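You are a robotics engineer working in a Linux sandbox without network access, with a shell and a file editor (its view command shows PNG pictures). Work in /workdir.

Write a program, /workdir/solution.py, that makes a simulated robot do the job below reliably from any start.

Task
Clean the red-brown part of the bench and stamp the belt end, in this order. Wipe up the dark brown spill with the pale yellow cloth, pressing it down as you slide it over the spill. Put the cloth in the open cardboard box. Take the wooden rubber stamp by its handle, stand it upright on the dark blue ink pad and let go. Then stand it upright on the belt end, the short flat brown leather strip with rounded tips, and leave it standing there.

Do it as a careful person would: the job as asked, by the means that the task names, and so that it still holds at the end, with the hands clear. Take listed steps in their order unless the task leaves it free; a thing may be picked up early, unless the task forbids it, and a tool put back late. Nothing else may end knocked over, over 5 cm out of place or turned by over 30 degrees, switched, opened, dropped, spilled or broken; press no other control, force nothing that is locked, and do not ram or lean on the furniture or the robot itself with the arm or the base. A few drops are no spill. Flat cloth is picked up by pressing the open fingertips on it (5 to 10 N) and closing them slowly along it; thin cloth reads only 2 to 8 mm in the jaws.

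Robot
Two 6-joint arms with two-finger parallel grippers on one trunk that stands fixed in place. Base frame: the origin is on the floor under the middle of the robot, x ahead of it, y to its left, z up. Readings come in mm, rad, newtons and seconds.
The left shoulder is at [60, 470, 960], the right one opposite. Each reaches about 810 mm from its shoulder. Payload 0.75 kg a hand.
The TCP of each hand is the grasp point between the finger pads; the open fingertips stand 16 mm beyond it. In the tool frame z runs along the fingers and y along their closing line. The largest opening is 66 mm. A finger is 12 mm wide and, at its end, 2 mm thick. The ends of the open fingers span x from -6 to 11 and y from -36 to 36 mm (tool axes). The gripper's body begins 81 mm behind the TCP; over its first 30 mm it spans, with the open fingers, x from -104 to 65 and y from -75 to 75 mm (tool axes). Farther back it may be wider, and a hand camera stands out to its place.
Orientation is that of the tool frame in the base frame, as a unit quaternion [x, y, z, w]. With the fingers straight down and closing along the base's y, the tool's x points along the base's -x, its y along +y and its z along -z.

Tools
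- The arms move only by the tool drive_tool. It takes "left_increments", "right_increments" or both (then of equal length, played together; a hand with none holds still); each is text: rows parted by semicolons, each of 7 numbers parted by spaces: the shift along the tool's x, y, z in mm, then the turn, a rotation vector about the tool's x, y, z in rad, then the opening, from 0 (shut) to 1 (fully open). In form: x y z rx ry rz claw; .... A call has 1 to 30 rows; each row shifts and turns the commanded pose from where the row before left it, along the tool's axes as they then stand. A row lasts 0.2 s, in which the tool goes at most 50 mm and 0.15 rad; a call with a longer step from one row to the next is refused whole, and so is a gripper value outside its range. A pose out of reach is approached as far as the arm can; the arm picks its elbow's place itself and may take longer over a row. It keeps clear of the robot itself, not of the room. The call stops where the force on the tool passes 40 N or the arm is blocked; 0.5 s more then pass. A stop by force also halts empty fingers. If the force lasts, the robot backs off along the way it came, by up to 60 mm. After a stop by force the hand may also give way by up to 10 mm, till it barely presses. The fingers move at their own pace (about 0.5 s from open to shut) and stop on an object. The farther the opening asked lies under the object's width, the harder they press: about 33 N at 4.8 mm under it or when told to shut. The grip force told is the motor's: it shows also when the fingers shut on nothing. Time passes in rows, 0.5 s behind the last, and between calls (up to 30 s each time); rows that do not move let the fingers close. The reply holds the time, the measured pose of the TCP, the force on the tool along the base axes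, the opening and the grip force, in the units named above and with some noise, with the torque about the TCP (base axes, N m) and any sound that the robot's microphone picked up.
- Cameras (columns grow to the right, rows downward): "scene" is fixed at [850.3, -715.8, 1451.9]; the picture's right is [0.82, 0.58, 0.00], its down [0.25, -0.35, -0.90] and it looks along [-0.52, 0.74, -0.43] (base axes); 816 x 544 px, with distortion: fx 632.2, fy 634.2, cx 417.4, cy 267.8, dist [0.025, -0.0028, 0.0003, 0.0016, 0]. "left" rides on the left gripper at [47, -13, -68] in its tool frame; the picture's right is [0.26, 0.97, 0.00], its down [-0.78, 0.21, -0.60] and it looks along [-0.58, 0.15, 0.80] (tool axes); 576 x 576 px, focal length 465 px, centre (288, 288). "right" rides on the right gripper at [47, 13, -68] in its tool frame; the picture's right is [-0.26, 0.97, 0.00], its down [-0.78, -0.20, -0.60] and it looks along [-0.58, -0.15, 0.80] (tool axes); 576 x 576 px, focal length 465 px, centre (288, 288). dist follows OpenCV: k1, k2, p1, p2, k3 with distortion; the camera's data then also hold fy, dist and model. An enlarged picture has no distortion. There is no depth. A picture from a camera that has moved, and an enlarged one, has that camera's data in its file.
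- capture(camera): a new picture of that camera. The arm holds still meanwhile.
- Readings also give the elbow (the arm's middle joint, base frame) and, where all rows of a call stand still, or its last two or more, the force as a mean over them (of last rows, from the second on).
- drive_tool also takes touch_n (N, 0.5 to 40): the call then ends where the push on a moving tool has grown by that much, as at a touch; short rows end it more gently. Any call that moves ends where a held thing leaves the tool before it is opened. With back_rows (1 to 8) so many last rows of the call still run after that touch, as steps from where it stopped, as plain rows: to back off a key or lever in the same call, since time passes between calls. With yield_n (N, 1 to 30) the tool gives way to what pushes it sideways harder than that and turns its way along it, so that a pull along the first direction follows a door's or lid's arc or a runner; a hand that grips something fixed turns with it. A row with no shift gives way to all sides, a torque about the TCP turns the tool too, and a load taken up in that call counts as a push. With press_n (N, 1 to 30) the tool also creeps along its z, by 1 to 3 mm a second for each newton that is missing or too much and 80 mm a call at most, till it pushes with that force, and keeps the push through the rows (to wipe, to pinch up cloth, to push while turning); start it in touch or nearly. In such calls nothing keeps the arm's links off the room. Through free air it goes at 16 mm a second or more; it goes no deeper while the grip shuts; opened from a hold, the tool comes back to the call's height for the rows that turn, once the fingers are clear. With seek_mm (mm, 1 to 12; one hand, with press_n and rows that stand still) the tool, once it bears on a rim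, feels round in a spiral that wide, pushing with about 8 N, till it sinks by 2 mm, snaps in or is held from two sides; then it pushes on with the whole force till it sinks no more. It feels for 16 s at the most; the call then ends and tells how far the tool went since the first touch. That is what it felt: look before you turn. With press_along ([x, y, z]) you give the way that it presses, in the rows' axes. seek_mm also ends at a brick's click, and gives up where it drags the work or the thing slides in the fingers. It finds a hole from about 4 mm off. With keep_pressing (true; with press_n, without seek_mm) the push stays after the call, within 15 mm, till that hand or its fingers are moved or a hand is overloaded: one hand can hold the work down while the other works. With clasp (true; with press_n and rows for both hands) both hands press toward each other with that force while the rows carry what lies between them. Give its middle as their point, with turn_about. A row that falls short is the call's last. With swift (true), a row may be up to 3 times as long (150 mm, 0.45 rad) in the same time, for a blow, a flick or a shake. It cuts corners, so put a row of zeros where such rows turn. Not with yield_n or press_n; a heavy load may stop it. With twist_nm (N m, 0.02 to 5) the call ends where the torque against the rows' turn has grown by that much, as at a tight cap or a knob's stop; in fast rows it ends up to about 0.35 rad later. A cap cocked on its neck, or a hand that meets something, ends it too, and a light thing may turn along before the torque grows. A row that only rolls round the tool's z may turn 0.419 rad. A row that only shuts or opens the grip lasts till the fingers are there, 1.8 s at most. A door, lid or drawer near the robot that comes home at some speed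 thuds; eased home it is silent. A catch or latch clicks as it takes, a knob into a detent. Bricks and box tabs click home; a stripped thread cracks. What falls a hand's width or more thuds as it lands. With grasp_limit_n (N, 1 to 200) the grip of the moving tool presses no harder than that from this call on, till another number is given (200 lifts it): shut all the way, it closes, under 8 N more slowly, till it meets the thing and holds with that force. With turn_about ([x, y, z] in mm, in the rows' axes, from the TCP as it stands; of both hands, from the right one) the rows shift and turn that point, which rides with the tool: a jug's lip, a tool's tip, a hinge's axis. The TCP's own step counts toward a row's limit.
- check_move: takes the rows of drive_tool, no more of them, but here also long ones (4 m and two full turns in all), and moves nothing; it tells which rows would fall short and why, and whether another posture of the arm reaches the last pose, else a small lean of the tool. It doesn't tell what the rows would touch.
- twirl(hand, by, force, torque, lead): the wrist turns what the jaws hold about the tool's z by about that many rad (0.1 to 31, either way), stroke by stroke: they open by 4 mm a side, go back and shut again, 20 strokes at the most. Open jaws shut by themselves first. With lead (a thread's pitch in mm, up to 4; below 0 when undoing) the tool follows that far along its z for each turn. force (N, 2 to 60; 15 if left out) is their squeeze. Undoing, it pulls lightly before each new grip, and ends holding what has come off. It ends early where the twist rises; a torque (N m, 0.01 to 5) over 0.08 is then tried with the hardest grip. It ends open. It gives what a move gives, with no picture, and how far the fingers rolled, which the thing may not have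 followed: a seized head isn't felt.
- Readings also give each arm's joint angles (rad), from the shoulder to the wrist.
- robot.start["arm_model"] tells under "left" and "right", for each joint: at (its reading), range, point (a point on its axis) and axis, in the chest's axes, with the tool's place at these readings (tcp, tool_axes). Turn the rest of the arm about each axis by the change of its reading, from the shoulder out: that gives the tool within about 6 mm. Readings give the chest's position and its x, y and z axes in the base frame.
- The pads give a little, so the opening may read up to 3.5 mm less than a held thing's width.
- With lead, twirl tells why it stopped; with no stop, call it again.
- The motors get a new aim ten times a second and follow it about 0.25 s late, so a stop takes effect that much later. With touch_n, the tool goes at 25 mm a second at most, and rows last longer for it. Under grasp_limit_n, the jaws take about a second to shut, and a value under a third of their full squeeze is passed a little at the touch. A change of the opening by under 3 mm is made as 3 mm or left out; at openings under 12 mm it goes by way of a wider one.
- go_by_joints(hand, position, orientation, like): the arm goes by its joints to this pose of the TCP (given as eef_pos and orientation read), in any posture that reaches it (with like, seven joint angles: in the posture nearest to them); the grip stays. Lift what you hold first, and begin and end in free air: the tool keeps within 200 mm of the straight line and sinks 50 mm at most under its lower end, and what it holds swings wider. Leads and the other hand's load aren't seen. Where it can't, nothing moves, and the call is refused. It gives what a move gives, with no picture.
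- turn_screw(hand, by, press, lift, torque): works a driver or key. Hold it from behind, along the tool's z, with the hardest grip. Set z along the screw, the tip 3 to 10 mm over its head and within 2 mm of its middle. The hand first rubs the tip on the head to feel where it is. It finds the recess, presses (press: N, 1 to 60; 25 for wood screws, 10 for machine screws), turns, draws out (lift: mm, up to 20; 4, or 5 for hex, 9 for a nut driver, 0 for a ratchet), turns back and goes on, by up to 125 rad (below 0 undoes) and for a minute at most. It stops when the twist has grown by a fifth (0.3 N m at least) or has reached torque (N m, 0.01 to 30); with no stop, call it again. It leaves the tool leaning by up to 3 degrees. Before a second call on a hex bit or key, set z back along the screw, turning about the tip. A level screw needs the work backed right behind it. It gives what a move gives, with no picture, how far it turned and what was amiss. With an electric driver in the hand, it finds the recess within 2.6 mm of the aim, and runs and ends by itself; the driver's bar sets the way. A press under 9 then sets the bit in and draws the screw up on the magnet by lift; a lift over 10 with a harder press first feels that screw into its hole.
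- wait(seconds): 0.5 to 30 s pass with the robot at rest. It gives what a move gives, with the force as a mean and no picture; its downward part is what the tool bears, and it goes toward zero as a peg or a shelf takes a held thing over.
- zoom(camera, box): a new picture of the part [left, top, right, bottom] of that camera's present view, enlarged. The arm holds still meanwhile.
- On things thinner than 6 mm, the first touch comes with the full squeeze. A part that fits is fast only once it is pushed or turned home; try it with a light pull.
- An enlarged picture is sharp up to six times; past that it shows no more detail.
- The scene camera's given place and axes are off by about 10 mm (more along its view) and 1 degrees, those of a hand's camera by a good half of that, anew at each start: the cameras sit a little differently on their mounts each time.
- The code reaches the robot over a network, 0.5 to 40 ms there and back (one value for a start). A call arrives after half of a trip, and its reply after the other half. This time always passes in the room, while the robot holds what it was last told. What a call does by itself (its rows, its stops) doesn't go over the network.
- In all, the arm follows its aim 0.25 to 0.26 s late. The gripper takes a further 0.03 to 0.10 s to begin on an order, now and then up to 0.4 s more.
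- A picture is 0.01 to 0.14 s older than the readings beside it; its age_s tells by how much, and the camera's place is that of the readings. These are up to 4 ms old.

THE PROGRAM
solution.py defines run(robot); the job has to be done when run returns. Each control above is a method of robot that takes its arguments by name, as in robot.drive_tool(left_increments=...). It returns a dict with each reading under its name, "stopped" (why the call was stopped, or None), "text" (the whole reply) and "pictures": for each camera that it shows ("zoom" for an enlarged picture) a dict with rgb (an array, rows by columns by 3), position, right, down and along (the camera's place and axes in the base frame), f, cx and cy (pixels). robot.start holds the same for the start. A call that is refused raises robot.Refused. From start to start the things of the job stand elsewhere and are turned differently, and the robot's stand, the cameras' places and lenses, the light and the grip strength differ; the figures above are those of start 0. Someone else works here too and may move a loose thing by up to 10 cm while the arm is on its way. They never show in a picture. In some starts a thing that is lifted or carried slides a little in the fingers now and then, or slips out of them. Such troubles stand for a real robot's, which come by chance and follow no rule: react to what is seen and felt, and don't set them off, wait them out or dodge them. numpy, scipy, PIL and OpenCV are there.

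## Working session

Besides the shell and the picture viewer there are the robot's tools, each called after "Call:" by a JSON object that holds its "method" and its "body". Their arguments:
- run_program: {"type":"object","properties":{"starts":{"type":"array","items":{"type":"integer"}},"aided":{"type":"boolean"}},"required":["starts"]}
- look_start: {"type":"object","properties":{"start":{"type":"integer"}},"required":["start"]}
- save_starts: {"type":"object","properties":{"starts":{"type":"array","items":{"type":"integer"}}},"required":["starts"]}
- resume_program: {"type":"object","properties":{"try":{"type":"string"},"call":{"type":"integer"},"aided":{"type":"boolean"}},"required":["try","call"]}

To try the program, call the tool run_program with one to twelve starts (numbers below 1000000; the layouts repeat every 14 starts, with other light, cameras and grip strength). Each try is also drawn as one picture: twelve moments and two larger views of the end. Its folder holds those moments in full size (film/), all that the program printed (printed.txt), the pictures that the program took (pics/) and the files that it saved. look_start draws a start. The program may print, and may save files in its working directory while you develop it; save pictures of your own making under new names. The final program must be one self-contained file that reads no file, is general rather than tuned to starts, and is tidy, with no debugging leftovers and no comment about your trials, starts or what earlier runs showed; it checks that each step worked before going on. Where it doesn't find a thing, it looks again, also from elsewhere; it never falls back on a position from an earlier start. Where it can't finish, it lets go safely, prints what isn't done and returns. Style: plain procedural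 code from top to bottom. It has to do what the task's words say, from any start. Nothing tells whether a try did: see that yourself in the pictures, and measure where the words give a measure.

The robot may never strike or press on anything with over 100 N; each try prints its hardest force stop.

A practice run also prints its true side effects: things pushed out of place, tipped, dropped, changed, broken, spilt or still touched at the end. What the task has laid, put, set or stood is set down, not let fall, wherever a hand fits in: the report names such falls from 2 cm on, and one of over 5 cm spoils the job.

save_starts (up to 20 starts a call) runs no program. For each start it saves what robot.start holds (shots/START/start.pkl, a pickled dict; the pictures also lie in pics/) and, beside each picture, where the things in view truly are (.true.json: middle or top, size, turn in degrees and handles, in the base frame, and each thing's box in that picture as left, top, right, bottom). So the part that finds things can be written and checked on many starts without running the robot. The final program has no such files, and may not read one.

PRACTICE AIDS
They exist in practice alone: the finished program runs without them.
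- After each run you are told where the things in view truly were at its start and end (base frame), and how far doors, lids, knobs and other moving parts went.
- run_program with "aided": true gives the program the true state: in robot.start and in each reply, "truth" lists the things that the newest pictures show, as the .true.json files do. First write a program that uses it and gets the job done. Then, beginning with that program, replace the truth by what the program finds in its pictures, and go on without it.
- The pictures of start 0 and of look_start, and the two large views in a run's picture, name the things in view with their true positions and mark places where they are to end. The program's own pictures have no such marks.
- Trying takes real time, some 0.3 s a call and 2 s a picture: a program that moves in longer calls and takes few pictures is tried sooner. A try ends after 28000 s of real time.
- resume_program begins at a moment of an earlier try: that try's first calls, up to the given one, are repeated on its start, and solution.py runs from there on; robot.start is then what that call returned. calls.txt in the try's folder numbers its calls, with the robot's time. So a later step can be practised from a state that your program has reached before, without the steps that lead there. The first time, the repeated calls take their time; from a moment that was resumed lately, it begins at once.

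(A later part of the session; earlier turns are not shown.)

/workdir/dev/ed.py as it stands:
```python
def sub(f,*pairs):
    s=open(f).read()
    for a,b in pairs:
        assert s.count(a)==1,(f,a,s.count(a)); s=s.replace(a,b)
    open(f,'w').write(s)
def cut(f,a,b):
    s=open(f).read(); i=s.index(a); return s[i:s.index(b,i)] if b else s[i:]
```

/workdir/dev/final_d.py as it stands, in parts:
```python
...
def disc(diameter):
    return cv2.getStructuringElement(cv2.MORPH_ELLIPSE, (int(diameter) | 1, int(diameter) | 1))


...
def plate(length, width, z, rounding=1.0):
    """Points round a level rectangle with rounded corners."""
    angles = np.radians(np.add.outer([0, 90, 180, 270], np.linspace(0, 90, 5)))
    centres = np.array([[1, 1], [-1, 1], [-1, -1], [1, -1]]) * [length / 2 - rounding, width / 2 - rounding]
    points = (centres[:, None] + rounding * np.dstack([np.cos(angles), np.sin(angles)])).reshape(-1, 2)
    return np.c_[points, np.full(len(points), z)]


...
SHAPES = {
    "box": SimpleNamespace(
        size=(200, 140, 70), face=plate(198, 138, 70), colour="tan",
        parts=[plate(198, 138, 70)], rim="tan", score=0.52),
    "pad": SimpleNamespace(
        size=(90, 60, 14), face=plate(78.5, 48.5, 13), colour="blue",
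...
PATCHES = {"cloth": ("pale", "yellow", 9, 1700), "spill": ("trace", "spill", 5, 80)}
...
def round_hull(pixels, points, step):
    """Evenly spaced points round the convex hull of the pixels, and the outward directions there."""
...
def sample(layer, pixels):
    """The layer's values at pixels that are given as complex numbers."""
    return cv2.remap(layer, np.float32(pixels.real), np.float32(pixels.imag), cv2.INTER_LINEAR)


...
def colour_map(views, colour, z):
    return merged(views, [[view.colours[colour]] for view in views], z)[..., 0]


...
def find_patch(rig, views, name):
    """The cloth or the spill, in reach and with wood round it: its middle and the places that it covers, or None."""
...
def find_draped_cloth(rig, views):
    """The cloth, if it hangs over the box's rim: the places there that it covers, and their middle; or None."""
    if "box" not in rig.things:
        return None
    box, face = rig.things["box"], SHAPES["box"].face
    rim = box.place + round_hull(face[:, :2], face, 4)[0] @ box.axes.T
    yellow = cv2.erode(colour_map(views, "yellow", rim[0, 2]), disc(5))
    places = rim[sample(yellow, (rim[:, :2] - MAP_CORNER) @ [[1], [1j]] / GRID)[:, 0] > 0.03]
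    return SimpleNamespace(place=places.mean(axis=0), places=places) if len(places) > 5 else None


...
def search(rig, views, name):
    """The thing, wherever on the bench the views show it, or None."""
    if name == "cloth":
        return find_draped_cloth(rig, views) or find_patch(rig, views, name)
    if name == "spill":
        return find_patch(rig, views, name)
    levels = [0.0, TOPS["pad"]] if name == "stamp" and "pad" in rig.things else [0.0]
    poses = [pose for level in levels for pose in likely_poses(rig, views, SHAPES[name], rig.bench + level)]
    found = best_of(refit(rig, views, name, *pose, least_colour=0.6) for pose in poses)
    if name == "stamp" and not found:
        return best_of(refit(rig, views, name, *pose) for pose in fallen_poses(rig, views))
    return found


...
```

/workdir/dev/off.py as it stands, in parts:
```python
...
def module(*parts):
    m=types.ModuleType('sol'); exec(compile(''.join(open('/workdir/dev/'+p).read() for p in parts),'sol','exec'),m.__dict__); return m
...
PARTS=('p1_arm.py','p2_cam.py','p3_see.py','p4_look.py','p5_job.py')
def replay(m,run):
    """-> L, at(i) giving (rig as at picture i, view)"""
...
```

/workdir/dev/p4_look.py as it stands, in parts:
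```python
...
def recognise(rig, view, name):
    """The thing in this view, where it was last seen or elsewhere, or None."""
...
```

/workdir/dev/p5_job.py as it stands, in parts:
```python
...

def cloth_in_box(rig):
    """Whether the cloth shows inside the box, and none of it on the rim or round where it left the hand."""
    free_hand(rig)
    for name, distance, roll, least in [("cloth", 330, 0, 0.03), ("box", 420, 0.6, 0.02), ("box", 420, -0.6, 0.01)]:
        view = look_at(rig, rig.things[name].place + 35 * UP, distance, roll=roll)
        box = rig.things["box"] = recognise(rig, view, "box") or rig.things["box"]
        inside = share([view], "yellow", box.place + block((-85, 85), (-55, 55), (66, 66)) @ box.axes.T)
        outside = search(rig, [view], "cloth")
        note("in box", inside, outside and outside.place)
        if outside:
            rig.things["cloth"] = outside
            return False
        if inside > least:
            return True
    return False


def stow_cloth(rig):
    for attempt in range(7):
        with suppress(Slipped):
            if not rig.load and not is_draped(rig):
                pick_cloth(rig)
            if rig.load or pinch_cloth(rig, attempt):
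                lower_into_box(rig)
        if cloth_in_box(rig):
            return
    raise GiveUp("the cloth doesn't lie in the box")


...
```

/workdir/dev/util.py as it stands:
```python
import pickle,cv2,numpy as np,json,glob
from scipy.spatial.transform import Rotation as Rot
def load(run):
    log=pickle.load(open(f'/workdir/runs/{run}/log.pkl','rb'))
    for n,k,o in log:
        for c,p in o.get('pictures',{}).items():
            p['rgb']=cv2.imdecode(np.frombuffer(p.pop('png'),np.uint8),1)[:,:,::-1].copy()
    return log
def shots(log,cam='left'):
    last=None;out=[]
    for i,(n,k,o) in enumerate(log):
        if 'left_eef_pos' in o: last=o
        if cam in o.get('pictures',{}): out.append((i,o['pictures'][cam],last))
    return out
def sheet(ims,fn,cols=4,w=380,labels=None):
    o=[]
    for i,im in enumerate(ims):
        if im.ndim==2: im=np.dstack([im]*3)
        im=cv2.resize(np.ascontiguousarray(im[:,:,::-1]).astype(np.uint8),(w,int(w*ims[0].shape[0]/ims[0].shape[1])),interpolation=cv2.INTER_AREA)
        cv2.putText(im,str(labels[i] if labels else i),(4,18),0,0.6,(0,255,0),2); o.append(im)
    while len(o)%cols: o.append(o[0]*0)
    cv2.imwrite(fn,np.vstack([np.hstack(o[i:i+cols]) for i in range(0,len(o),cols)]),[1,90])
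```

View /workdir/dev/a.jpg

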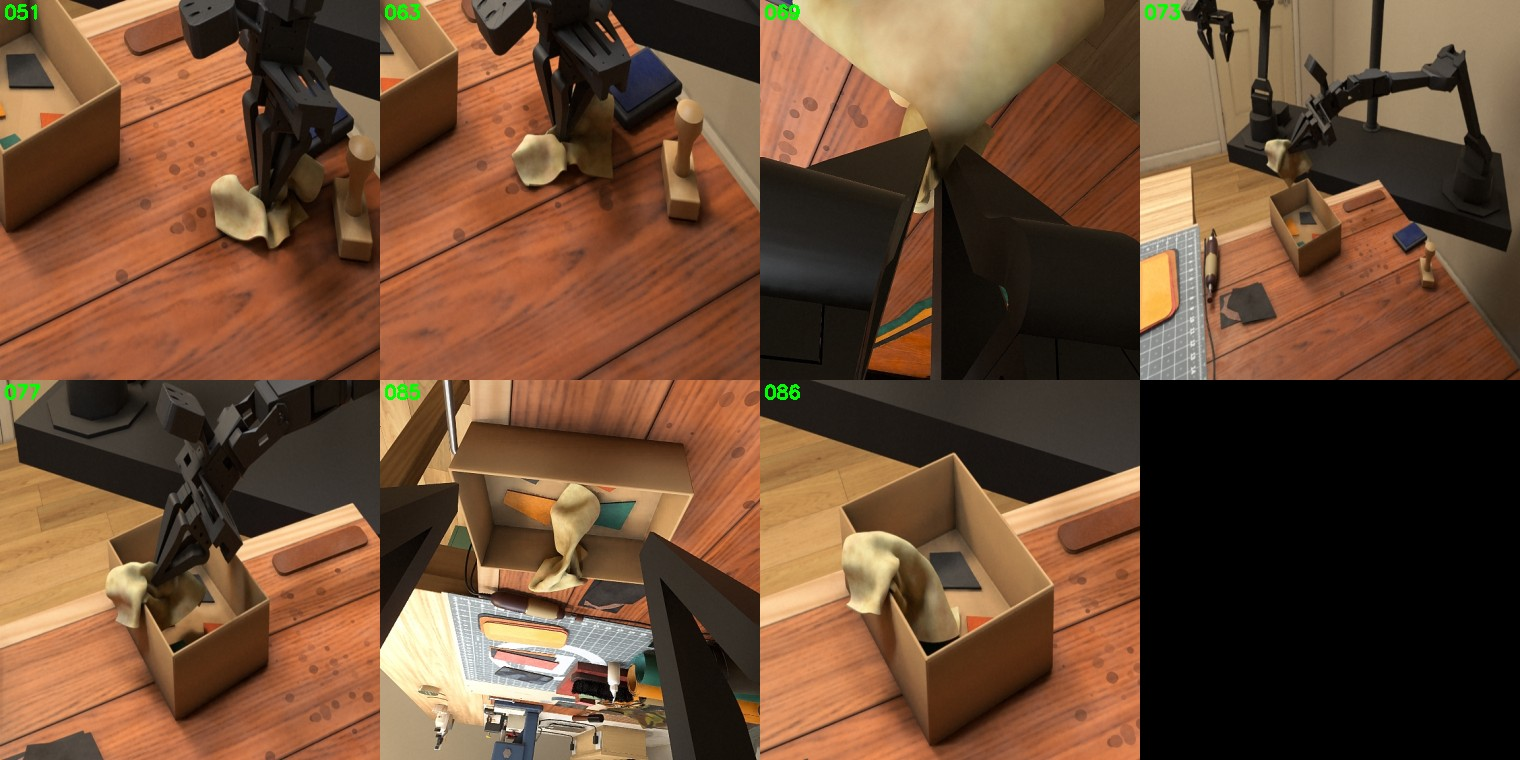

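```bash
cd /workdir/dev && cat off.py logwrap.py rimtest.py nostamp.py; cat t46.py; grep -h "draped" ../runs/03[3-6]*/notes.txt | awk '{print $4}' | sort -n | uniq -c; for r in ../runs/036*; do echo $r; grep -E "draped|in box" $r/notes.txt | cut -c1-70 | tail -n +3; done
```

```text
# offline helpers: calibrate from a logged run
from util import *
import time,os,types,sys
np.set_printoptions(suppress=True,linewidth=200,precision=2)
def module(*parts):
    m=types.ModuleType('sol'); exec(compile(''.join(open('/workdir/dev/'+p).read() for p in parts),'sol','exec'),m.__dict__); return m
SURV={i:('007' if i in (1,8,9) else '008')+f'_start{i}' for i in range(14)}
def truth(st):
    T={}
    for c in ['scene','left']:
        for t in json.load(open(f'/workdir/shots/{st%14}/pics/000_{c}.true.json'))['things']: T.setdefault(t['name'],t)
    return dict(cloth=T['polishing cloth'],box=T['offcut box'],stamp=T['rubber stamp'],pad=T['ink pad'],belt=T['belt end blank'])
def rig_views(m,run,n=8):
    L=load(run); rig=m.make_rig(types.SimpleNamespace(start=L[0][2])); V=[]
    for i,p,r in shots(L)[:n]:
        rig.reading=r; V.append(m.hand_view(rig,p))
    m.calibrate(rig,V)
    return L,rig,V
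S2={s:('009' if s in (15,26) else '010')+f'_start{s}' for s in range(15,29)}
def cached(s): return pickle.load(open(f'/workdir/dev/cache/{s}.pkl','rb'))
def draw(m,v,shape,place,axes,im=None,col=(0,255,0)):
    im=v.rgb.copy() if im is None else im
    P=m.evidence(v,shape,place,axes)
    if not P: return im
    P=P[0]
    for q in m.project(v,P): 
        if abs(q).max()<3000: cv2.circle(im,(int(q[0]*16),int(q[1]*16)),14,col,-1,cv2.LINE_AA,4)
    return im
def yawof(axes): return np.degrees(np.arctan2(axes[1,0],axes[0,0]))
PARTS=('p1_arm.py','p2_cam.py','p3_see.py','p4_look.py','p5_job.py')
def replay(m,run):
    """-> L, at(i) giving (rig as at picture i, view)"""
    L=load(run); S,inland=pickle.load(open(f'/workdir/runs/{run}/states.pkl','rb'))
    def at(i,cal=None):
        rig=types.SimpleNamespace(**pickle.loads(S[i])); rig.inland=inland; rig.scene=None; rig.robot=types.SimpleNamespace(start=L[0][2])
        last=pickle.loads(S[max(S)])
        if rig.wood is None:
            for k in ('offsets','mount','bench','wood'): setattr(rig,k,last[k])
        rig.reading=[o for n,k,o in L[:i+1] if 'left_eef_pos' in o][-1]
        p=L[i][2]['pictures'].get('left')
        return rig,(m.describe(m.hand_view(rig,p),rig.wood) if p else None)
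    return L,at

# ---- development wrapper (not part of the final program) ----
import pickle as _pk, copy as _copy
_R = []
def _say(*a):
    print(*a, file=open('notes.txt', 'a'))
def note(tag, *values):
    r = _R[0]; o = [e[2] for e in r.log if 'left_width' in e[2]][-1]
    def f(v):
        if isinstance(v, np.ndarray) and v.shape == (3, 3):
            return 'lean %.0f yaw %.0f' % (np.degrees(np.arccos(-v[2, 2])), np.degrees(np.arctan2(-v[1, 0], -v[0, 0])))
        return np.round(np.float64(v), 2).tolist() if isinstance(v, (np.ndarray, float, np.floating)) else v
    _say('#%d t%.0f' % (len(r.log) - 1, o['time']), tag, *[f(v) for v in values], '| w', o['left_width'], o['left_finger_force'], 'F', o['left_wrist_force'], (o.get('stopped') or '')[:60])
def spy(rig, p, half=130):
    c = rig.robot.start['pictures']['scene']; d = np.array(p) - c['position']; z = d @ c['along']
    u = c['cx'] + c['f'] * (d @ c['right']) / z; v = c['cy'] + c['f'] * (d @ c['down']) / z; h = half * c['f'] / z
    u = np.clip(u, 1.5 * h, 816 - 1.5 * h); v = np.clip(v, h, 544 - h)
    rig.robot.zoom(camera='scene', box=[int(u - 1.5 * h), int(v - h), int(u + 1.5 * h), int(v + h)])
class _Log:
    def __init__(s, r):
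        s._r = r; s.start = r.start; s.Refused = r.Refused; s.log = [('start', {}, s._pack(r.start))]; s.states = {}
    def _pack(s, out):
        o = dict(out)
        o['pictures'] = {}
        for c, p in (out.get('pictures') or {}).items():
            q = dict(p); q['png'] = cv2.imencode('.png', np.ascontiguousarray(q.pop('rgb')[:, :, ::-1]))[1].tobytes(); o['pictures'][c] = q
        return o
    def __getattr__(s, n):
        f = getattr(s._r, n)
        def g(**k):
            out = f(**k); s.log.append((n, k, s._pack(out)))
            if out.get('stopped'): [p('#%d STOPPED' % (len(s.log) - 1), out['stopped'][:110], out.get('left_wrist_force')) for p in (print, _say)]
            if n in ('capture', 'zoom') and _RIG:
                s.states[len(s.log) - 1] = _pk.dumps({a: b for a, b in vars(_RIG[0]).items() if a not in ('robot', 'reading', 'inland', 'scene')})
            return out
        return g
_run = run; _make_rig = make_rig; _RIG = []
def make_rig(robot):
    _RIG.append(_make_rig(robot)); return _RIG[-1]
def run(robot):
    r = _Log(robot); _R[:] = [r]; _RIG.clear()
    try:
        _run(r)
    finally:
        _pk.dump(r.log, open('log.pkl', 'wb')); _pk.dump((r.states, getattr(_RIG[0], 'inland', None)), open('states.pkl', 'wb'))

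_plan_drop, _DROPS = plan_drop, []
def plan_drop(rig, box):
    _DROPS.append(1)
    if len(_DROPS) > 1:
        return _plan_drop(rig, box)
    key = int(round(sum(rig.robot.start['left_eef_pos']) * 10 + sum(rig.robot.start['right_eef_pos']) * 70))
    outward, across = heading(bearing(rig, box.place)), box.axes[:, 1]
    far = (38, 48, -34)[key % 3]; print('first drop at', far)
    options = []
    for height in (50, 62, 74, 86, 98):
        tip = box.place + far * np.sign(across @ outward) * across + height * UP
        cost, gap, tool = posture(rig, [tip], 36.0, margin=18.0)
        options.append((cost + 0.5 * height, gap, (tip, tool)))
    try:
        tip, tool = cheapest(options)
    except GiveUp:
        return _plan_drop(rig, box)
    return np.array([tip, tip]) - tool @ FINGERTIP, tool

def stand_stamp_on(rig, name):
    spy(rig, rig.things["box"].place + 50 * UP, 130)
    raise GiveUp("test build ends here")
from off import *
for run,a,b in [('034_start66862',55,82),('033_start66862',55,72)]:
    L=load(run); print(run)
    for i,(n,k,o) in enumerate(L):
        if a<=i<=b and n=='drive_tool':
            R=Rot.from_quat(o['left_orientation']).as_matrix()
            print(i,k['left_increments'].count(';')+1,o['left_eef_pos'],'lean %.0f'%np.degrees(np.arccos(-R[2,2])),o['left_joint angles'],(o['stopped'] or '')[:50])
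L=load('034_start740051'); S=[(i,p['rgb']) for i,(n,k,o) in enumerate(L) for p in o.get('pictures',{}).values() if 58<=i<=104]
sheet([cv2.resize(s[1],(400,400)) for s in S],'a.jpg',5,310,[s[0] for s in S])
    153 0
      2 1
      2 3
      1 4
      1 5
      1 6
      1 8
      1 11
      1 14
../runs/036_start110652
#70 t127 draped 8 | w 65.9 0.0 F [11.6, -16.3, 6.3] 
#70 t127 in box 0.11 [518.94, -100.73, 956.44] | w 65.9 0.0 F [11.6, -
#94 t168 draped 0 | w 65.9 0.0 F [12.6, -16.0, 8.0] 
#94 t168 in box 0.05 None | w 65.9 0.0 F [12.6, -16.0, 8.0] 
../runs/036_start132065
#70 t129 draped 6 | w 65.9 0.1 F [1.1, 0.6, -7.7] 
#70 t129 in box 0.11 [530.0, 52.44, 953.19] | w 65.9 0.1 F [1.1, 0.6, 
#98 t184 draped 0 | w 65.5 0.1 F [-20.1, 6.0, -10.8] 
#98 t184 in box 0.0 [707.9, 280.71, 883.19] | w 65.5 0.1 F [-20.1, 6.0
#101 t188 draped 0 | w 65.5 0.0 F [-22.4, 6.8, -6.3] 
#112 t206 draped 0 | w 65.5 0.1 F [-20.0, 7.2, -7.6] 
#138 t254 draped 0 | w 65.9 0.2 F [-0.5, 1.2, -8.1] 
#138 t254 in box 0.14 None | w 65.9 0.2 F [-0.5, 1.2, -8.1] 
../runs/036_start194798
#68 t130 draped 14 | w 66.0 0.1 F [2.8, -1.6, -6.7] 
#68 t130 in box 0.23 [552.45, -35.78, 954.29] | w 66.0 0.1 F [2.8, -1.
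#99 t178 draped 0 | w 66.0 0.2 F [3.6, -2.5, -5.8] 
#99 t178 in box 0.12 None | w 66.0 0.2 F [3.6, -2.5, -5.8] 
../runs/036_start261799
#66 t144 draped 0 | w 65.9 0.0 F [3.3, -2.4, -7.3] 
#66 t144 in box 0.14 None | w 65.9 0.0 F [3.3, -2.4, -7.3] 
../runs/036_start31675
#68 t132 draped 0 | w 65.6 0.1 F [2.4, -3.9, -5.6] 
#68 t132 in box 0.08 None | w 65.6 0.1 F [2.4, -3.9, -5.6] 
../runs/036_start439590
#67 t125 draped 0 | w 66.1 0.0 F [9.3, -10.2, 1.9] 
#67 t125 in box 0.14 None | w 66.1 0.0 F [9.3, -10.2, 1.9] 
../runs/036_start521704
#71 t130 draped 0 | w 65.7 0.1 F [-1.3, 3.2, -9.3] 
#71 t130 in box 0.12 None | w 65.7 0.1 F [-1.3, 3.2, -9.3] 
../runs/036_start542080
#67 t132 draped 0 | w 66.0 0.2 F [7.1, -8.4, -1.1] 
#67 t132 in box 0.12 None | w 66.0 0.2 F [7.1, -8.4, -1.1] 
../runs/036_start565545
#67 t127 draped 0 | w 66.0 0.0 F [4.8, -4.8, -3.4] 
#67 t127 in box 0.09 None | w 66.0 0.0 F [4.8, -4.8, -3.4] 
../runs/036_start691366
#67 t122 draped 11 | w 66.0 0.1 F [1.3, 0.5, -8.1] 
#67 t122 in box 0.04 [487.32, 31.36, 955.46] | w 66.0 0.1 F [1.3, 0.5,
#96 t189 draped 0 | w 65.8 0.1 F [13.4, -16.1, 7.2] 
#96 t189 in box 0.11 None | w 65.8 0.1 F [13.4, -16.1, 7.2] 
../runs/036_start748715
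#68 t126 draped 5 | w 65.5 0.1 F [2.3, -1.6, -6.8] 
#68 t126 in box 0.13 None | w 65.5 0.1 F [2.3, -1.6, -6.8] 
../runs/036_start813751
#68 t125 draped 0 | w 65.8 0.0 F [9.4, -11.6, 3.6] 
#68 t125 in box 0.15 None | w 65.8 0.0 F [9.4, -11.6, 3.6] 
```

```bash
cd /workdir/dev && cat > t47.py <<'E'
from off import *
import re,glob
m=module(*PARTS); m.note=lambda *a:None
S=[];N=[]
for path in sorted(glob.glob('../runs/03[3-6]*')+glob.glob('../runs/01[89]*')):
    run=path.split('/')[-1]
    if not os.path.exists(path+'/notes.txt'): continue
    idx=[int(l.split()[0][1:]) for l in open(path+'/notes.txt') if ' in box ' in l]
    if not idx: continue
    L,at=replay(m,run)
    for i in idx:
        try: rig,v=at(i)
        except Exception as e: print(run,i,e); continue
        box=rig.things['box']=m.recognise(rig,v,'box') or rig.things['box']
        y=m.colour_map([v],'yellow',box.place[2]+70); out=[]
        for er in (1,3,5):
            ye=m.cv2.erode(y,m.disc(er)) if er>1 else y
            for off in (0,4,8):
                face=m.plate(198+2*off,138+2*off,70)
                rim=box.place+m.round_hull(face[:,:2],face,4)[0]@box.axes.T
                out.append(int((m.sample(ye,(rim[:,:2]-m.MAP_CORNER)@[[1],[1j]]/m.GRID)[:,0]>0.03).sum()))
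        print(run,i,out,flush=True)
        if out[3]>0: S.append(v.rgb); N.append(run[:3]+'_'+run[9:]+' %d %d'%(out[3],out[6]))
pickle.dump((S,N),open('/tmp/t47.pkl','wb'))
E
timeout 560 python t47.py
```

```text
018_start1 62 [20, 5, 12, 0, 1, 7, 0, 0, 1]
018_start2 62 [81, 57, 50, 35, 47, 45, 29, 40, 39]
018_start2 106 [0, 0, 0, 0, 0, 0, 0, 0, 0]
018_start2 135 [0, 0, 0, 0, 0, 0, 0, 0, 0]
018_start2 138 [122, 60, 49, 24, 51, 42, 0, 30, 33]
018_start5 62 [25, 26, 31, 6, 23, 27, 1, 15, 21]
018_start5 86 [9, 17, 17, 0, 12, 11, 0, 7, 10]
018_start6 104 [34, 39, 20, 27, 33, 17, 25, 3, 12]
018_start6 156 [33, 27, 14, 24, 19, 6, 15, 3, 3]
018_start7 62 [29, 19, 19, 0, 10, 14, 0, 0, 8]
018_start9 62 [35, 35, 32, 21, 30, 26, 15, 19, 17]
018_start9 85 [16, 19, 17, 4, 13, 13, 0, 8, 10]
019_start1 62 [31, 20, 19, 14, 15, 14, 13, 13, 11]
019_start2 62 [102, 48, 50, 36, 41, 41, 18, 32, 32]
019_start2 117 [136, 34, 31, 44, 29, 29, 0, 19, 18]
019_start5 62 [60, 28, 37, 11, 22, 31, 2, 19, 24]
019_start6 62 [38, 44, 43, 32, 39, 35, 28, 28, 30]
019_start6 90 [1, 13, 11, 0, 9, 10, 0, 0, 8]
019_start7 62 [52, 21, 20, 1, 17, 16, 0, 3, 11]
033_start177459 69 [81, 32, 25, 13, 22, 18, 0, 13, 11]
033_start194798 69 [91, 27, 25, 0, 22, 20, 0, 12, 14]
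033_start31675 69 [21, 13, 16, 0, 6, 11, 0, 0, 5]
033_start439590 68 [21, 20, 21, 2, 18, 18, 0, 7, 11]
033_start509083 68 [14, 8, 10, 0, 2, 5, 0, 0, 0]
033_start542080 68 [12, 11, 9, 4, 8, 4, 0, 0, 1]
033_start565545 69 [16, 4, 10, 0, 1, 4, 0, 0, 0]
033_start66862 68 [78, 16, 14, 23, 13, 9, 0, 5, 2]
033_start691366 68 [19, 15, 10, 5, 9, 6, 0, 2, 2]
033_start740051 69 [63, 17, 10, 7, 7, 7, 0, 5, 5]
033_start748715 69 [61, 27, 21, 11, 21, 15, 0, 11, 9]
033_start813751 68 [13, 3, 5, 0, 1, 1, 0, 0, 0]
034_start110652 70 [16, 15, 8, 7, 10, 3, 0, 1, 2]
034_start132065 72 [101, 44, 36, 52, 31, 26, 0, 25, 14]
034_start194798 69 [91, 25, 23, 0, 18, 19, 0, 9, 14]
034_start31675 69 [0, 10, 15, 0, 3, 9, 0, 0, 2]
034_start439590 68 [38, 25, 26, 7, 20, 23, 0, 13, 16]
034_start542080 68 [21, 11, 8, 5, 8, 6, 0, 1, 2]
034_start565545 69 [9, 7, 11, 0, 3, 4, 0, 0, 1]
034_start66862 70 [0, 0, 0, 0, 0, 0, 0, 0, 0]
034_start66862 73 [0, 0, 0, 0, 0, 0, 0, 0, 0]
034_start66862 76 [0, 0, 0, 0, 0, 0, 0, 0, 0]
034_start691366 69 [6, 13, 11, 0, 3, 3, 0, 1, 2]
034_start740051 69 [63, 7, 7, 2, 5, 4, 0, 2, 2]
034_start740051 98 [86, 12, 11, 7, 7, 7, 0, 5, 5]
034_start740051 127 [69, 11, 6, 5, 4, 5, 0, 1, 1]
034_start748715 69 [109, 34, 28, 38, 25, 20, 0, 13, 10]
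034_start813751 69 [13, 8, 11, 0, 3, 4, 0, 0, 1]
035_start110652 68 [17, 15, 15, 8, 14, 13, 0, 10, 7]
035_start132065 72 [141, 59, 34, 89, 33, 23, 0, 23, 15]
035_start194798 69 [76, 16, 20, 0, 14, 15, 0, 5, 9]
035_start31675 69 [5, 13, 14, 0, 4, 7, 0, 0, 2]
035_start439590 68 [23, 23, 24, 5, 18, 20, 0, 9, 14]
035_start542080 68 [28, 13, 18, 7, 11, 11, 0, 7, 3]
035_start565545 68 [9, 7, 9, 2, 3, 3, 0, 0, 0]
035_start66862 68 [87, 17, 19, 22, 15, 13, 0, 10, 7]
035_start691366 68 [15, 7, 9, 0, 2, 3, 0, 0, 0]
035_start740051 69 [55, 11, 13, 9, 7, 8, 0, 5, 5]
035_start748715 69 [32, 21, 17, 7, 15, 12, 0, 8, 6]
035_start813751 69 [9, 2, 5, 0, 0, 1, 0, 0, 0]
036_start110652 70 [29, 25, 18, 12, 21, 13, 8, 8, 7]
036_start110652 94 [7, 3, 4, 0, 2, 3, 0, 0, 1]
036_start132065 70 [115, 58, 44, 79, 44, 32, 6, 29, 22]
036_start132065 98 [0, 0, 0, 0, 0, 0, 0, 0, 0]
036_start132065 138 [141, 55, 39, 92, 46, 26, 0, 26, 17]
036_start194798 68 [110, 41, 37, 22, 32, 32, 14, 28, 26]
036_start194798 99 [91, 24, 23, 0, 17, 17, 0, 10, 10]
036_start261799 66 [56, 2, 7, 1, 0, 0, 0, 0, 0]
036_start31675 68 [9, 6, 10, 0, 1, 6, 0, 0, 0]
036_start439590 67 [36, 24, 23, 6, 18, 20, 0, 8, 13]
036_start521704 71 [104, 54, 58, 12, 36, 58, 0, 22, 48]
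036_start542080 67 [14, 11, 9, 5, 8, 4, 0, 1, 1]
036_start565545 67 [17, 9, 13, 0, 3, 6, 0, 0, 1]
036_start691366 67 [30, 31, 28, 21, 24, 22, 11, 18, 16]
036_start691366 96 [12, 9, 10, 4, 6, 8, 0, 4, 5]
036_start748715 68 [27, 29, 29, 12, 24, 19, 5, 11, 12]
036_start813751 68 [12, 3, 6, 0, 1, 1, 0, 0, 0]
```

```bash
cd /workdir/dev && grep -E "draped [1-9]" ../runs/0[12]*/notes.txt ../runs/03*/notes.txt | cut -c9-75
```

```text
018_start2/notes.txt:#21 t21 draped 2 | w 65.9 0.1 F [14.3, -7.3, 6
018_start2/notes.txt:#62 t117 draped 30 | w 65.9 0.0 F [6.2, -6.4, 
018_start2/notes.txt:#65 t120 draped 29 | w 65.9 0.0 F [-16.7, 14.9
018_start2/notes.txt:#78 t138 draped 32 | w 65.9 0.1 F [18.0, -15.7
018_start5/notes.txt:#62 t114 draped 1 | w 65.9 0.1 F [2.6, -2.1, -
018_start5/notes.txt:#65 t117 draped 3 | w 65.9 0.1 F [-7.2, 5.9, 0
018_start6/notes.txt:#104 t202 draped 24 | w 66.0 0.0 F [0.9, 0.9, 
018_start6/notes.txt:#107 t204 draped 21 | w 66.0 0.0 F [-16.5, 15.
018_start6/notes.txt:#156 t276 draped 15 | w 66.0 0.0 F [20.9, -8.5
018_start6/notes.txt:#159 t278 draped 15 | w 66.0 0.0 F [-20.0, 8.6
018_start6/notes.txt:#168 t287 draped 15 | w 66.0 0.1 F [8.7, -2.4,
018_start6/notes.txt:#177 t295 draped 15 | w 66.0 0.0 F [8.7, -2.2,
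018_start6/notes.txt:#186 t304 draped 15 | w 66.0 0.1 F [0.9, 0.7, 
018_start6/notes.txt:#195 t312 draped 15 | w 66.0 0.0 F [9.4, -2.4,
018_start6/notes.txt:#204 t321 draped 15 | w 66.0 0.1 F [10.9, -3.9
018_start9/notes.txt:#62 t113 draped 17 | w 65.9 0.0 F [2.4, -1.7, 
018_start9/notes.txt:#65 t115 draped 14 | w 65.9 0.0 F [-11.2, 9.5,
019_start1/notes.txt:#62 t126 draped 13 | w 66.0 0.1 F [4.3, -4.4, 
019_start1/notes.txt:#65 t128 draped 13 | w 66.0 0.0 F [-12.5, 13.2
019_start1/notes.txt:#82 t151 draped 13 | w 66.0 0.1 F [12.8, -13.7
019_start1/notes.txt:#99 t174 draped 13 | w 66.0 0.1 F [10.7, -11.4
019_start1/notes.txt:#120 t206 draped 11 | w 66.0 0.1 F [1.2, -1.9,
019_start1/notes.txt:#137 t229 draped 10 | w 66.0 0.1 F [10.5, -10.
019_start1/notes.txt:#146 t237 draped 12 | w 66.0 0.0 F [0.6, -1.1,
019_start2/notes.txt:#21 t21 draped 2 | w 65.9 0.1 F [16.8, -9.1, 9
019_start2/notes.txt:#62 t120 draped 19 | w 65.9 0.2 F [-1.1, 1.8, 
019_start2/notes.txt:#65 t122 draped 20 | w 65.9 0.1 F [-15.5, 15.0
019_start2/notes.txt:#86 t148 draped 21 | w 65.6 0.0 F [-3.5, 2.0, 
019_start5/notes.txt:#62 t127 draped 2 | w 65.9 0.0 F [3.0, -2.1, -
019_start5/notes.txt:#65 t129 draped 4 | w 65.9 0.0 F [-19.1, 16.5,
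019_start5/notes.txt:#68 t132 draped 4 | w 65.9 0.2 F [17.6, -16.1,
019_start5/notes.txt:#77 t141 draped 4 | w 65.9 0.0 F [2.4, -2.6, -
019_start5/notes.txt:#86 t150 draped 4 | w 65.9 0.1 F [-0.1, 0.1, -
019_start5/notes.txt:#95 t159 draped 4 | w 65.9 0.0 F [10.1, -9.4, 
019_start5/notes.txt:#104 t168 draped 3 | w 65.9 0.1 F [3.1, -4.1, 
019_start5/notes.txt:#107 t170 draped 4 | w 65.9 0.0 F [-7.5, 4.5, 
019_start5/notes.txt:#110 t174 draped 2 | w 65.9 0.1 F [1.7, 0.9, -
019_start5/notes.txt:#113 t176 draped 3 | w 65.9 0.0 F [-17.0, 14.9
019_start5/notes.txt:#116 t179 draped 5 | w 65.9 0.0 F [16.1, -14.1
019_start6/notes.txt:#62 t126 draped 29 | w 66.0 0.0 F [6.3, -6.9, 
019_start6/notes.txt:#65 t128 draped 29 | w 66.0 0.0 F [-12.9, 12.0
034_start132065/notes.txt:#21 t20 draped 3 | w 65.9 0.1 F [17.7, -1
034_start740051/notes.txt:#72 t137 draped 1 | w 66.0 0.1 F [-6.4, 5
035_start132065/notes.txt:#21 t20 draped 3 | w 65.9 0.1 F [17.4, -9
035_start66862/notes.txt:#21 t20 draped 1 | w 66.1 0.0 F [14.1, -7.
036_start110652/notes.txt:#70 t127 draped 8 | w 65.9 0.0 F [11.6, -
036_start132065/notes.txt:#21 t21 draped 4 | w 65.9 0.1 F [17.0, -9
036_start132065/notes.txt:#70 t129 draped 6 | w 65.9 0.1 F [1.1, 0.
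036_start194798/notes.txt:#68 t130 draped 14 | w 66.0 0.1 F [2.8, -
036_start691366/notes.txt:#67 t122 draped 11 | w 66.0 0.1 F [1.3, 0
036_start748715/notes.txt:#68 t126 draped 5 | w 65.5 0.1 F [2.3, -1
```

```bash
cd /workdir/dev && cat > e14.py <<'E'
from ed import *
sub('p3_see.py',
('''    if "box" not in rig.things:
        return None
    box, face = rig.things["box"], SHAPES["box"].face
    rim =''','''    box, face = rig.things["box"], SHAPES["box"].face
    rim ='''),
('if len(places) > 5 else None','if len(places) > 1 + len(views) else None'),
('''    if name == "cloth":
        return find_draped_cloth(rig, views) or find_patch(rig, views, name)
    if name == "spill":
''','''    if name == "cloth" and rig.came_from:
        return find_draped_cloth(rig, views) or find_patch(rig, views, name)
    if name in PATCHES:
'''))
sub('p5_job.py',
('''def cloth_in_box(rig):
    """Whether the cloth shows inside the box, and none of it on the rim or round where it left the hand."""''',
'''def cloth_in_box(rig, allowed):
    """Whether the cloth shows inside the box, not round where it left the hand, and on no more than so many
    places of the rim."""'''),
('''        if outside:
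''','''        if outside and len(outside.places) > allowed:
'''),
('if cloth_in_box(rig):','if cloth_in_box(rig, allowed=attempt):'))
E
python e14.py && cat final.py && python final.py && cp ../solution.py final_e.py && diff final_d.py final_e.py
```

```text
# tidy build: the parts without their note()/spy() lines
import re,ast
parts=[re.sub(r'(?m)^ *(note|spy)\(.*\n','',open(p).read()).strip('\n') for p in 'p1_arm.py p2_cam.py p3_see.py p4_look.py p5_job.py'.split()]
s='\n\n\n'.join(parts)+'\n'
open('../solution.py','w').write(s); t=ast.parse(s)
print(len(s.splitlines()),'lines; long:',[i+1 for i,l in enumerate(s.splitlines()) if len(l)>120])
loads={n.id for n in ast.walk(t) if isinstance(n,ast.Name) and isinstance(n.ctx,ast.Load)}
top=[n.name for n in t.body if isinstance(n,(ast.FunctionDef,ast.ClassDef))]+[x.id for n in t.body if isinstance(n,ast.Assign) for x in ast.walk(n) if isinstance(x,ast.Name) and isinstance(x.ctx,ast.Store)]+[a.asname or a.name for n in t.body if isinstance(n,(ast.Import,ast.ImportFrom)) for a in n.names]
print('unused top:',[n for n in top if n not in loads])
import builtins
for f in [n for n in t.body if isinstance(n,ast.FunctionDef)]:
    L={n.id for n in ast.walk(f) if isinstance(n,ast.Name) and isinstance(n.ctx,ast.Load)}
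    S={n.id for n in ast.walk(f) if isinstance(n,ast.Name) and isinstance(n.ctx,ast.Store)}|{a.arg for n in ast.walk(f) if isinstance(n,ast.arguments) for a in n.args+([n.vararg] if n.vararg else [])+([n.kwarg] if n.kwarg else [])}|{n.name for n in ast.walk(f) if isinstance(n,(ast.FunctionDef,ast.ExceptHandler)) and n is not f and n.name}
    if S-L-{'_'}: print('unused in',f.name,S-L)
    if L-S-set(top)-set(dir(builtins)): print('UNDEFINED in',f.name,L-S-set(top)-set(dir(builtins)))
1385 lines; long: []
unused top: ['run']
211c211
<         if not follow(rig, [(tcp, tool)], step):
---
>         if not follow(rig, [(tcp, tool)], step) and np.linalg.norm(tcp - hand_pose(rig)[0]) < 50:
650,651d649
<     if "box" not in rig.things:
<         return None
656c654
<     return SimpleNamespace(place=places.mean(axis=0), places=places) if len(places) > 5 else None
---
>     return SimpleNamespace(place=places.mean(axis=0), places=places) if len(places) > 1 + len(views) else None
693c691
<     if name == "cloth":
---
>     if name == "cloth" and rig.came_from:
695c693
<     if name == "spill":
---
>     if name in PATCHES:
709a708
> MOST_LEAN = 66                              # in degrees; with more, the wrist comes straight and may flip over
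744c743
<     for lean, swing, roll in product(range(0, 66, 3), (0, -15, 15, -30, 30, -45, 45, -60, 60), rolls):
---
>     for lean, swing, roll in product(range(0, MOST_LEAN, 3), (0, -15, 15, -30, 30, -45, 45, -60, 60), rolls):
765c764,765
<     for lean, back in [(lean, 0) for lean in range(0, 31, 2)] + [(30, back) for back in range(10, 300, 10)]:
---
>     most = np.clip(MOST_LEAN - np.degrees(np.arctan2(tool[:, 2] @ outward, -tool[2, 2])), 0, 30)
>     for lean, back in [(lean, 0) for lean in np.arange(0, most, 2)] + [(most, back) for back in range(0, 300, 10)]:
951,952c951,953
<     if box_edges_kept(rig) < 0.44:
<         go(rig, tcp, tool, 4)
---
>     rig.things["cloth"].place = rig.things["box"].place
>     if box_edges_kept(rig) < 0.2:
>         go(rig, tcp + 4 * UP, tool, 4)
956a958,979
> def is_draped(rig):
>     return rig.things["cloth"].place[2] > rig.bench + 30
> 
> 
> def pinch_cloth(rig, attempt):
>     """Pinches the cloth near its middle, if a last look shows it still there, and lifts it; returns whether it did."""
>     cloth = rig.things["cloth"]
>     tip, tool = plan_pinch(rig, cloth, 12 if is_draped(rig) else 0)
>     tcp = tip - tool @ FINGERTIP
>     travel(rig, tcp, tool)
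>     go(rig, tcp + 40 * UP, tool, 20)
>     move(rig, tcp + 25 * UP, tool, within=5, step=20)
>     if is_draped(rig):
>         pinch_on_rim(rig, tcp + (3, 0, 6)[attempt % 3] * UP, tool)
>     elif share([look(rig)], "pale", cloth.places[::3]) > max(0.8 - 0.15 * attempt, 0.3):
>         pinch_on_bench(rig, tcp, tool)
>     rise(rig, CLOTH_CLEAR, 15)
>     if jaws_hold(rig, "cloth"):
>         rig.load, rig.came_from = "cloth", rig.came_from or (tip, 0.0)
>     return rig.load is not None
> 
> 
958d980
<     """Pinches the cloth near its middle, if a last look shows it still there, and lifts it."""
961,974c983,984
<         cloth = locate(rig, "cloth")
<         draped = cloth.place[2] > rig.bench + 30
<         tip, tool = plan_pinch(rig, cloth, 12 if draped else 0)
<         tcp = tip - tool @ FINGERTIP
<         travel(rig, tcp, tool)
<         go(rig, tcp + 40 * UP, tool, 20)
<         move(rig, tcp + 25 * UP, tool, within=5, step=20)
<         if draped:
<             pinch_on_rim(rig, tcp + (3, 0, 6)[attempt % 3] * UP, tool)
<         elif share([look(rig)], "pale", cloth.places[::3]) > max(0.8 - 0.15 * attempt, 0.3):
<             pinch_on_bench(rig, tcp, tool)
<         rise(rig, CLOTH_CLEAR, 15)
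<         if jaws_hold(rig, "cloth"):
<             rig.load, rig.came_from = "cloth", rig.came_from or (tip, 0.0)
---
>         locate(rig, "cloth")
>         if pinch_cloth(rig, attempt):
1061,1063c1071,1074
<     """The pose in which the fingers are as deep in the box as the hand allows, a little past its middle
<     because the cloth trails toward the robot."""
<     options, outward, across = [], heading(bearing(rig, box.place)), box.axes[:, 1]
---
>     """The TCP at both ends of a stroke along the box, as deep in it as the hand allows, and the tool's axes.
>     The cloth stands out toward the robot and away from it; the stroke draws these ends off the rims."""
>     options, outward, (along, across) = [], heading(bearing(rig, box.place)), box.axes.T[:2]
>     stroke = np.copysign(35 * (across @ outward), along @ outward) * along
1065,1069c1076,1081
<         tip = box.place + 18 * (across @ outward) * across - nearer * outward + height * UP
<         cost, gap, tool = posture(rig, [tip], 36.0, margin=18.0)
<         options.append((cost + 0.5 * nearer + 0.5 * height, gap, (tip, tool)))
<     tip, tool = cheapest(options)
<     return tip - tool @ FINGERTIP, tool
---
>         middle = box.place + 8 * (across @ outward) * across - nearer * outward + height * UP
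>         tips = np.array([middle - stroke, middle + stroke])
>         cost, gap, tool = posture(rig, tips, 36.0, margin=18.0)
>         options.append((cost + 0.5 * nearer + 0.5 * height, gap, (tips, tool)))
>     tips, tool = cheapest(options)
>     return tips - tool @ FINGERTIP, tool
1077,1078c1089,1090
<         tcp, tool = plan_drop(rig, box)
<         travel(rig, tcp, tool, CLOTH_CLEAR)
---
>         (start, end), tool = plan_drop(rig, box)
>         travel(rig, start, tool, CLOTH_CLEAR)
1080,1081c1092,1094
<             go(rig, tcp + 12 * UP, tool, 12)
<             move(rig, tcp, tool, within=7, step=5)
---
>             go(rig, start + 12 * UP, tool, 12)
>             move(rig, start, tool, within=7, step=5)
>             go(rig, end, tool, 8)
1094,1095c1107,1109
< def cloth_in_box(rig):
<     """Whether the cloth shows inside the box, and none of it on the rim or round where it left the hand."""
---
> def cloth_in_box(rig, allowed):
>     """Whether the cloth shows inside the box, not round where it left the hand, and on no more than so many
>     places of the rim."""
1102c1116
<         if outside:
---
>         if outside and len(outside.places) > allowed:
1111c1125
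<     for _ in range(5):
---
>     for attempt in range(7):
1113c1127
<             if not rig.load:
---
>             if not rig.load and not is_draped(rig):
1115,1116c1129,1131
<             lower_into_box(rig)
<         if cloth_in_box(rig):
---
>             if rig.load or pinch_cloth(rig, attempt):
>                 lower_into_box(rig)
>         if cloth_in_box(rig, allowed=attempt):
```

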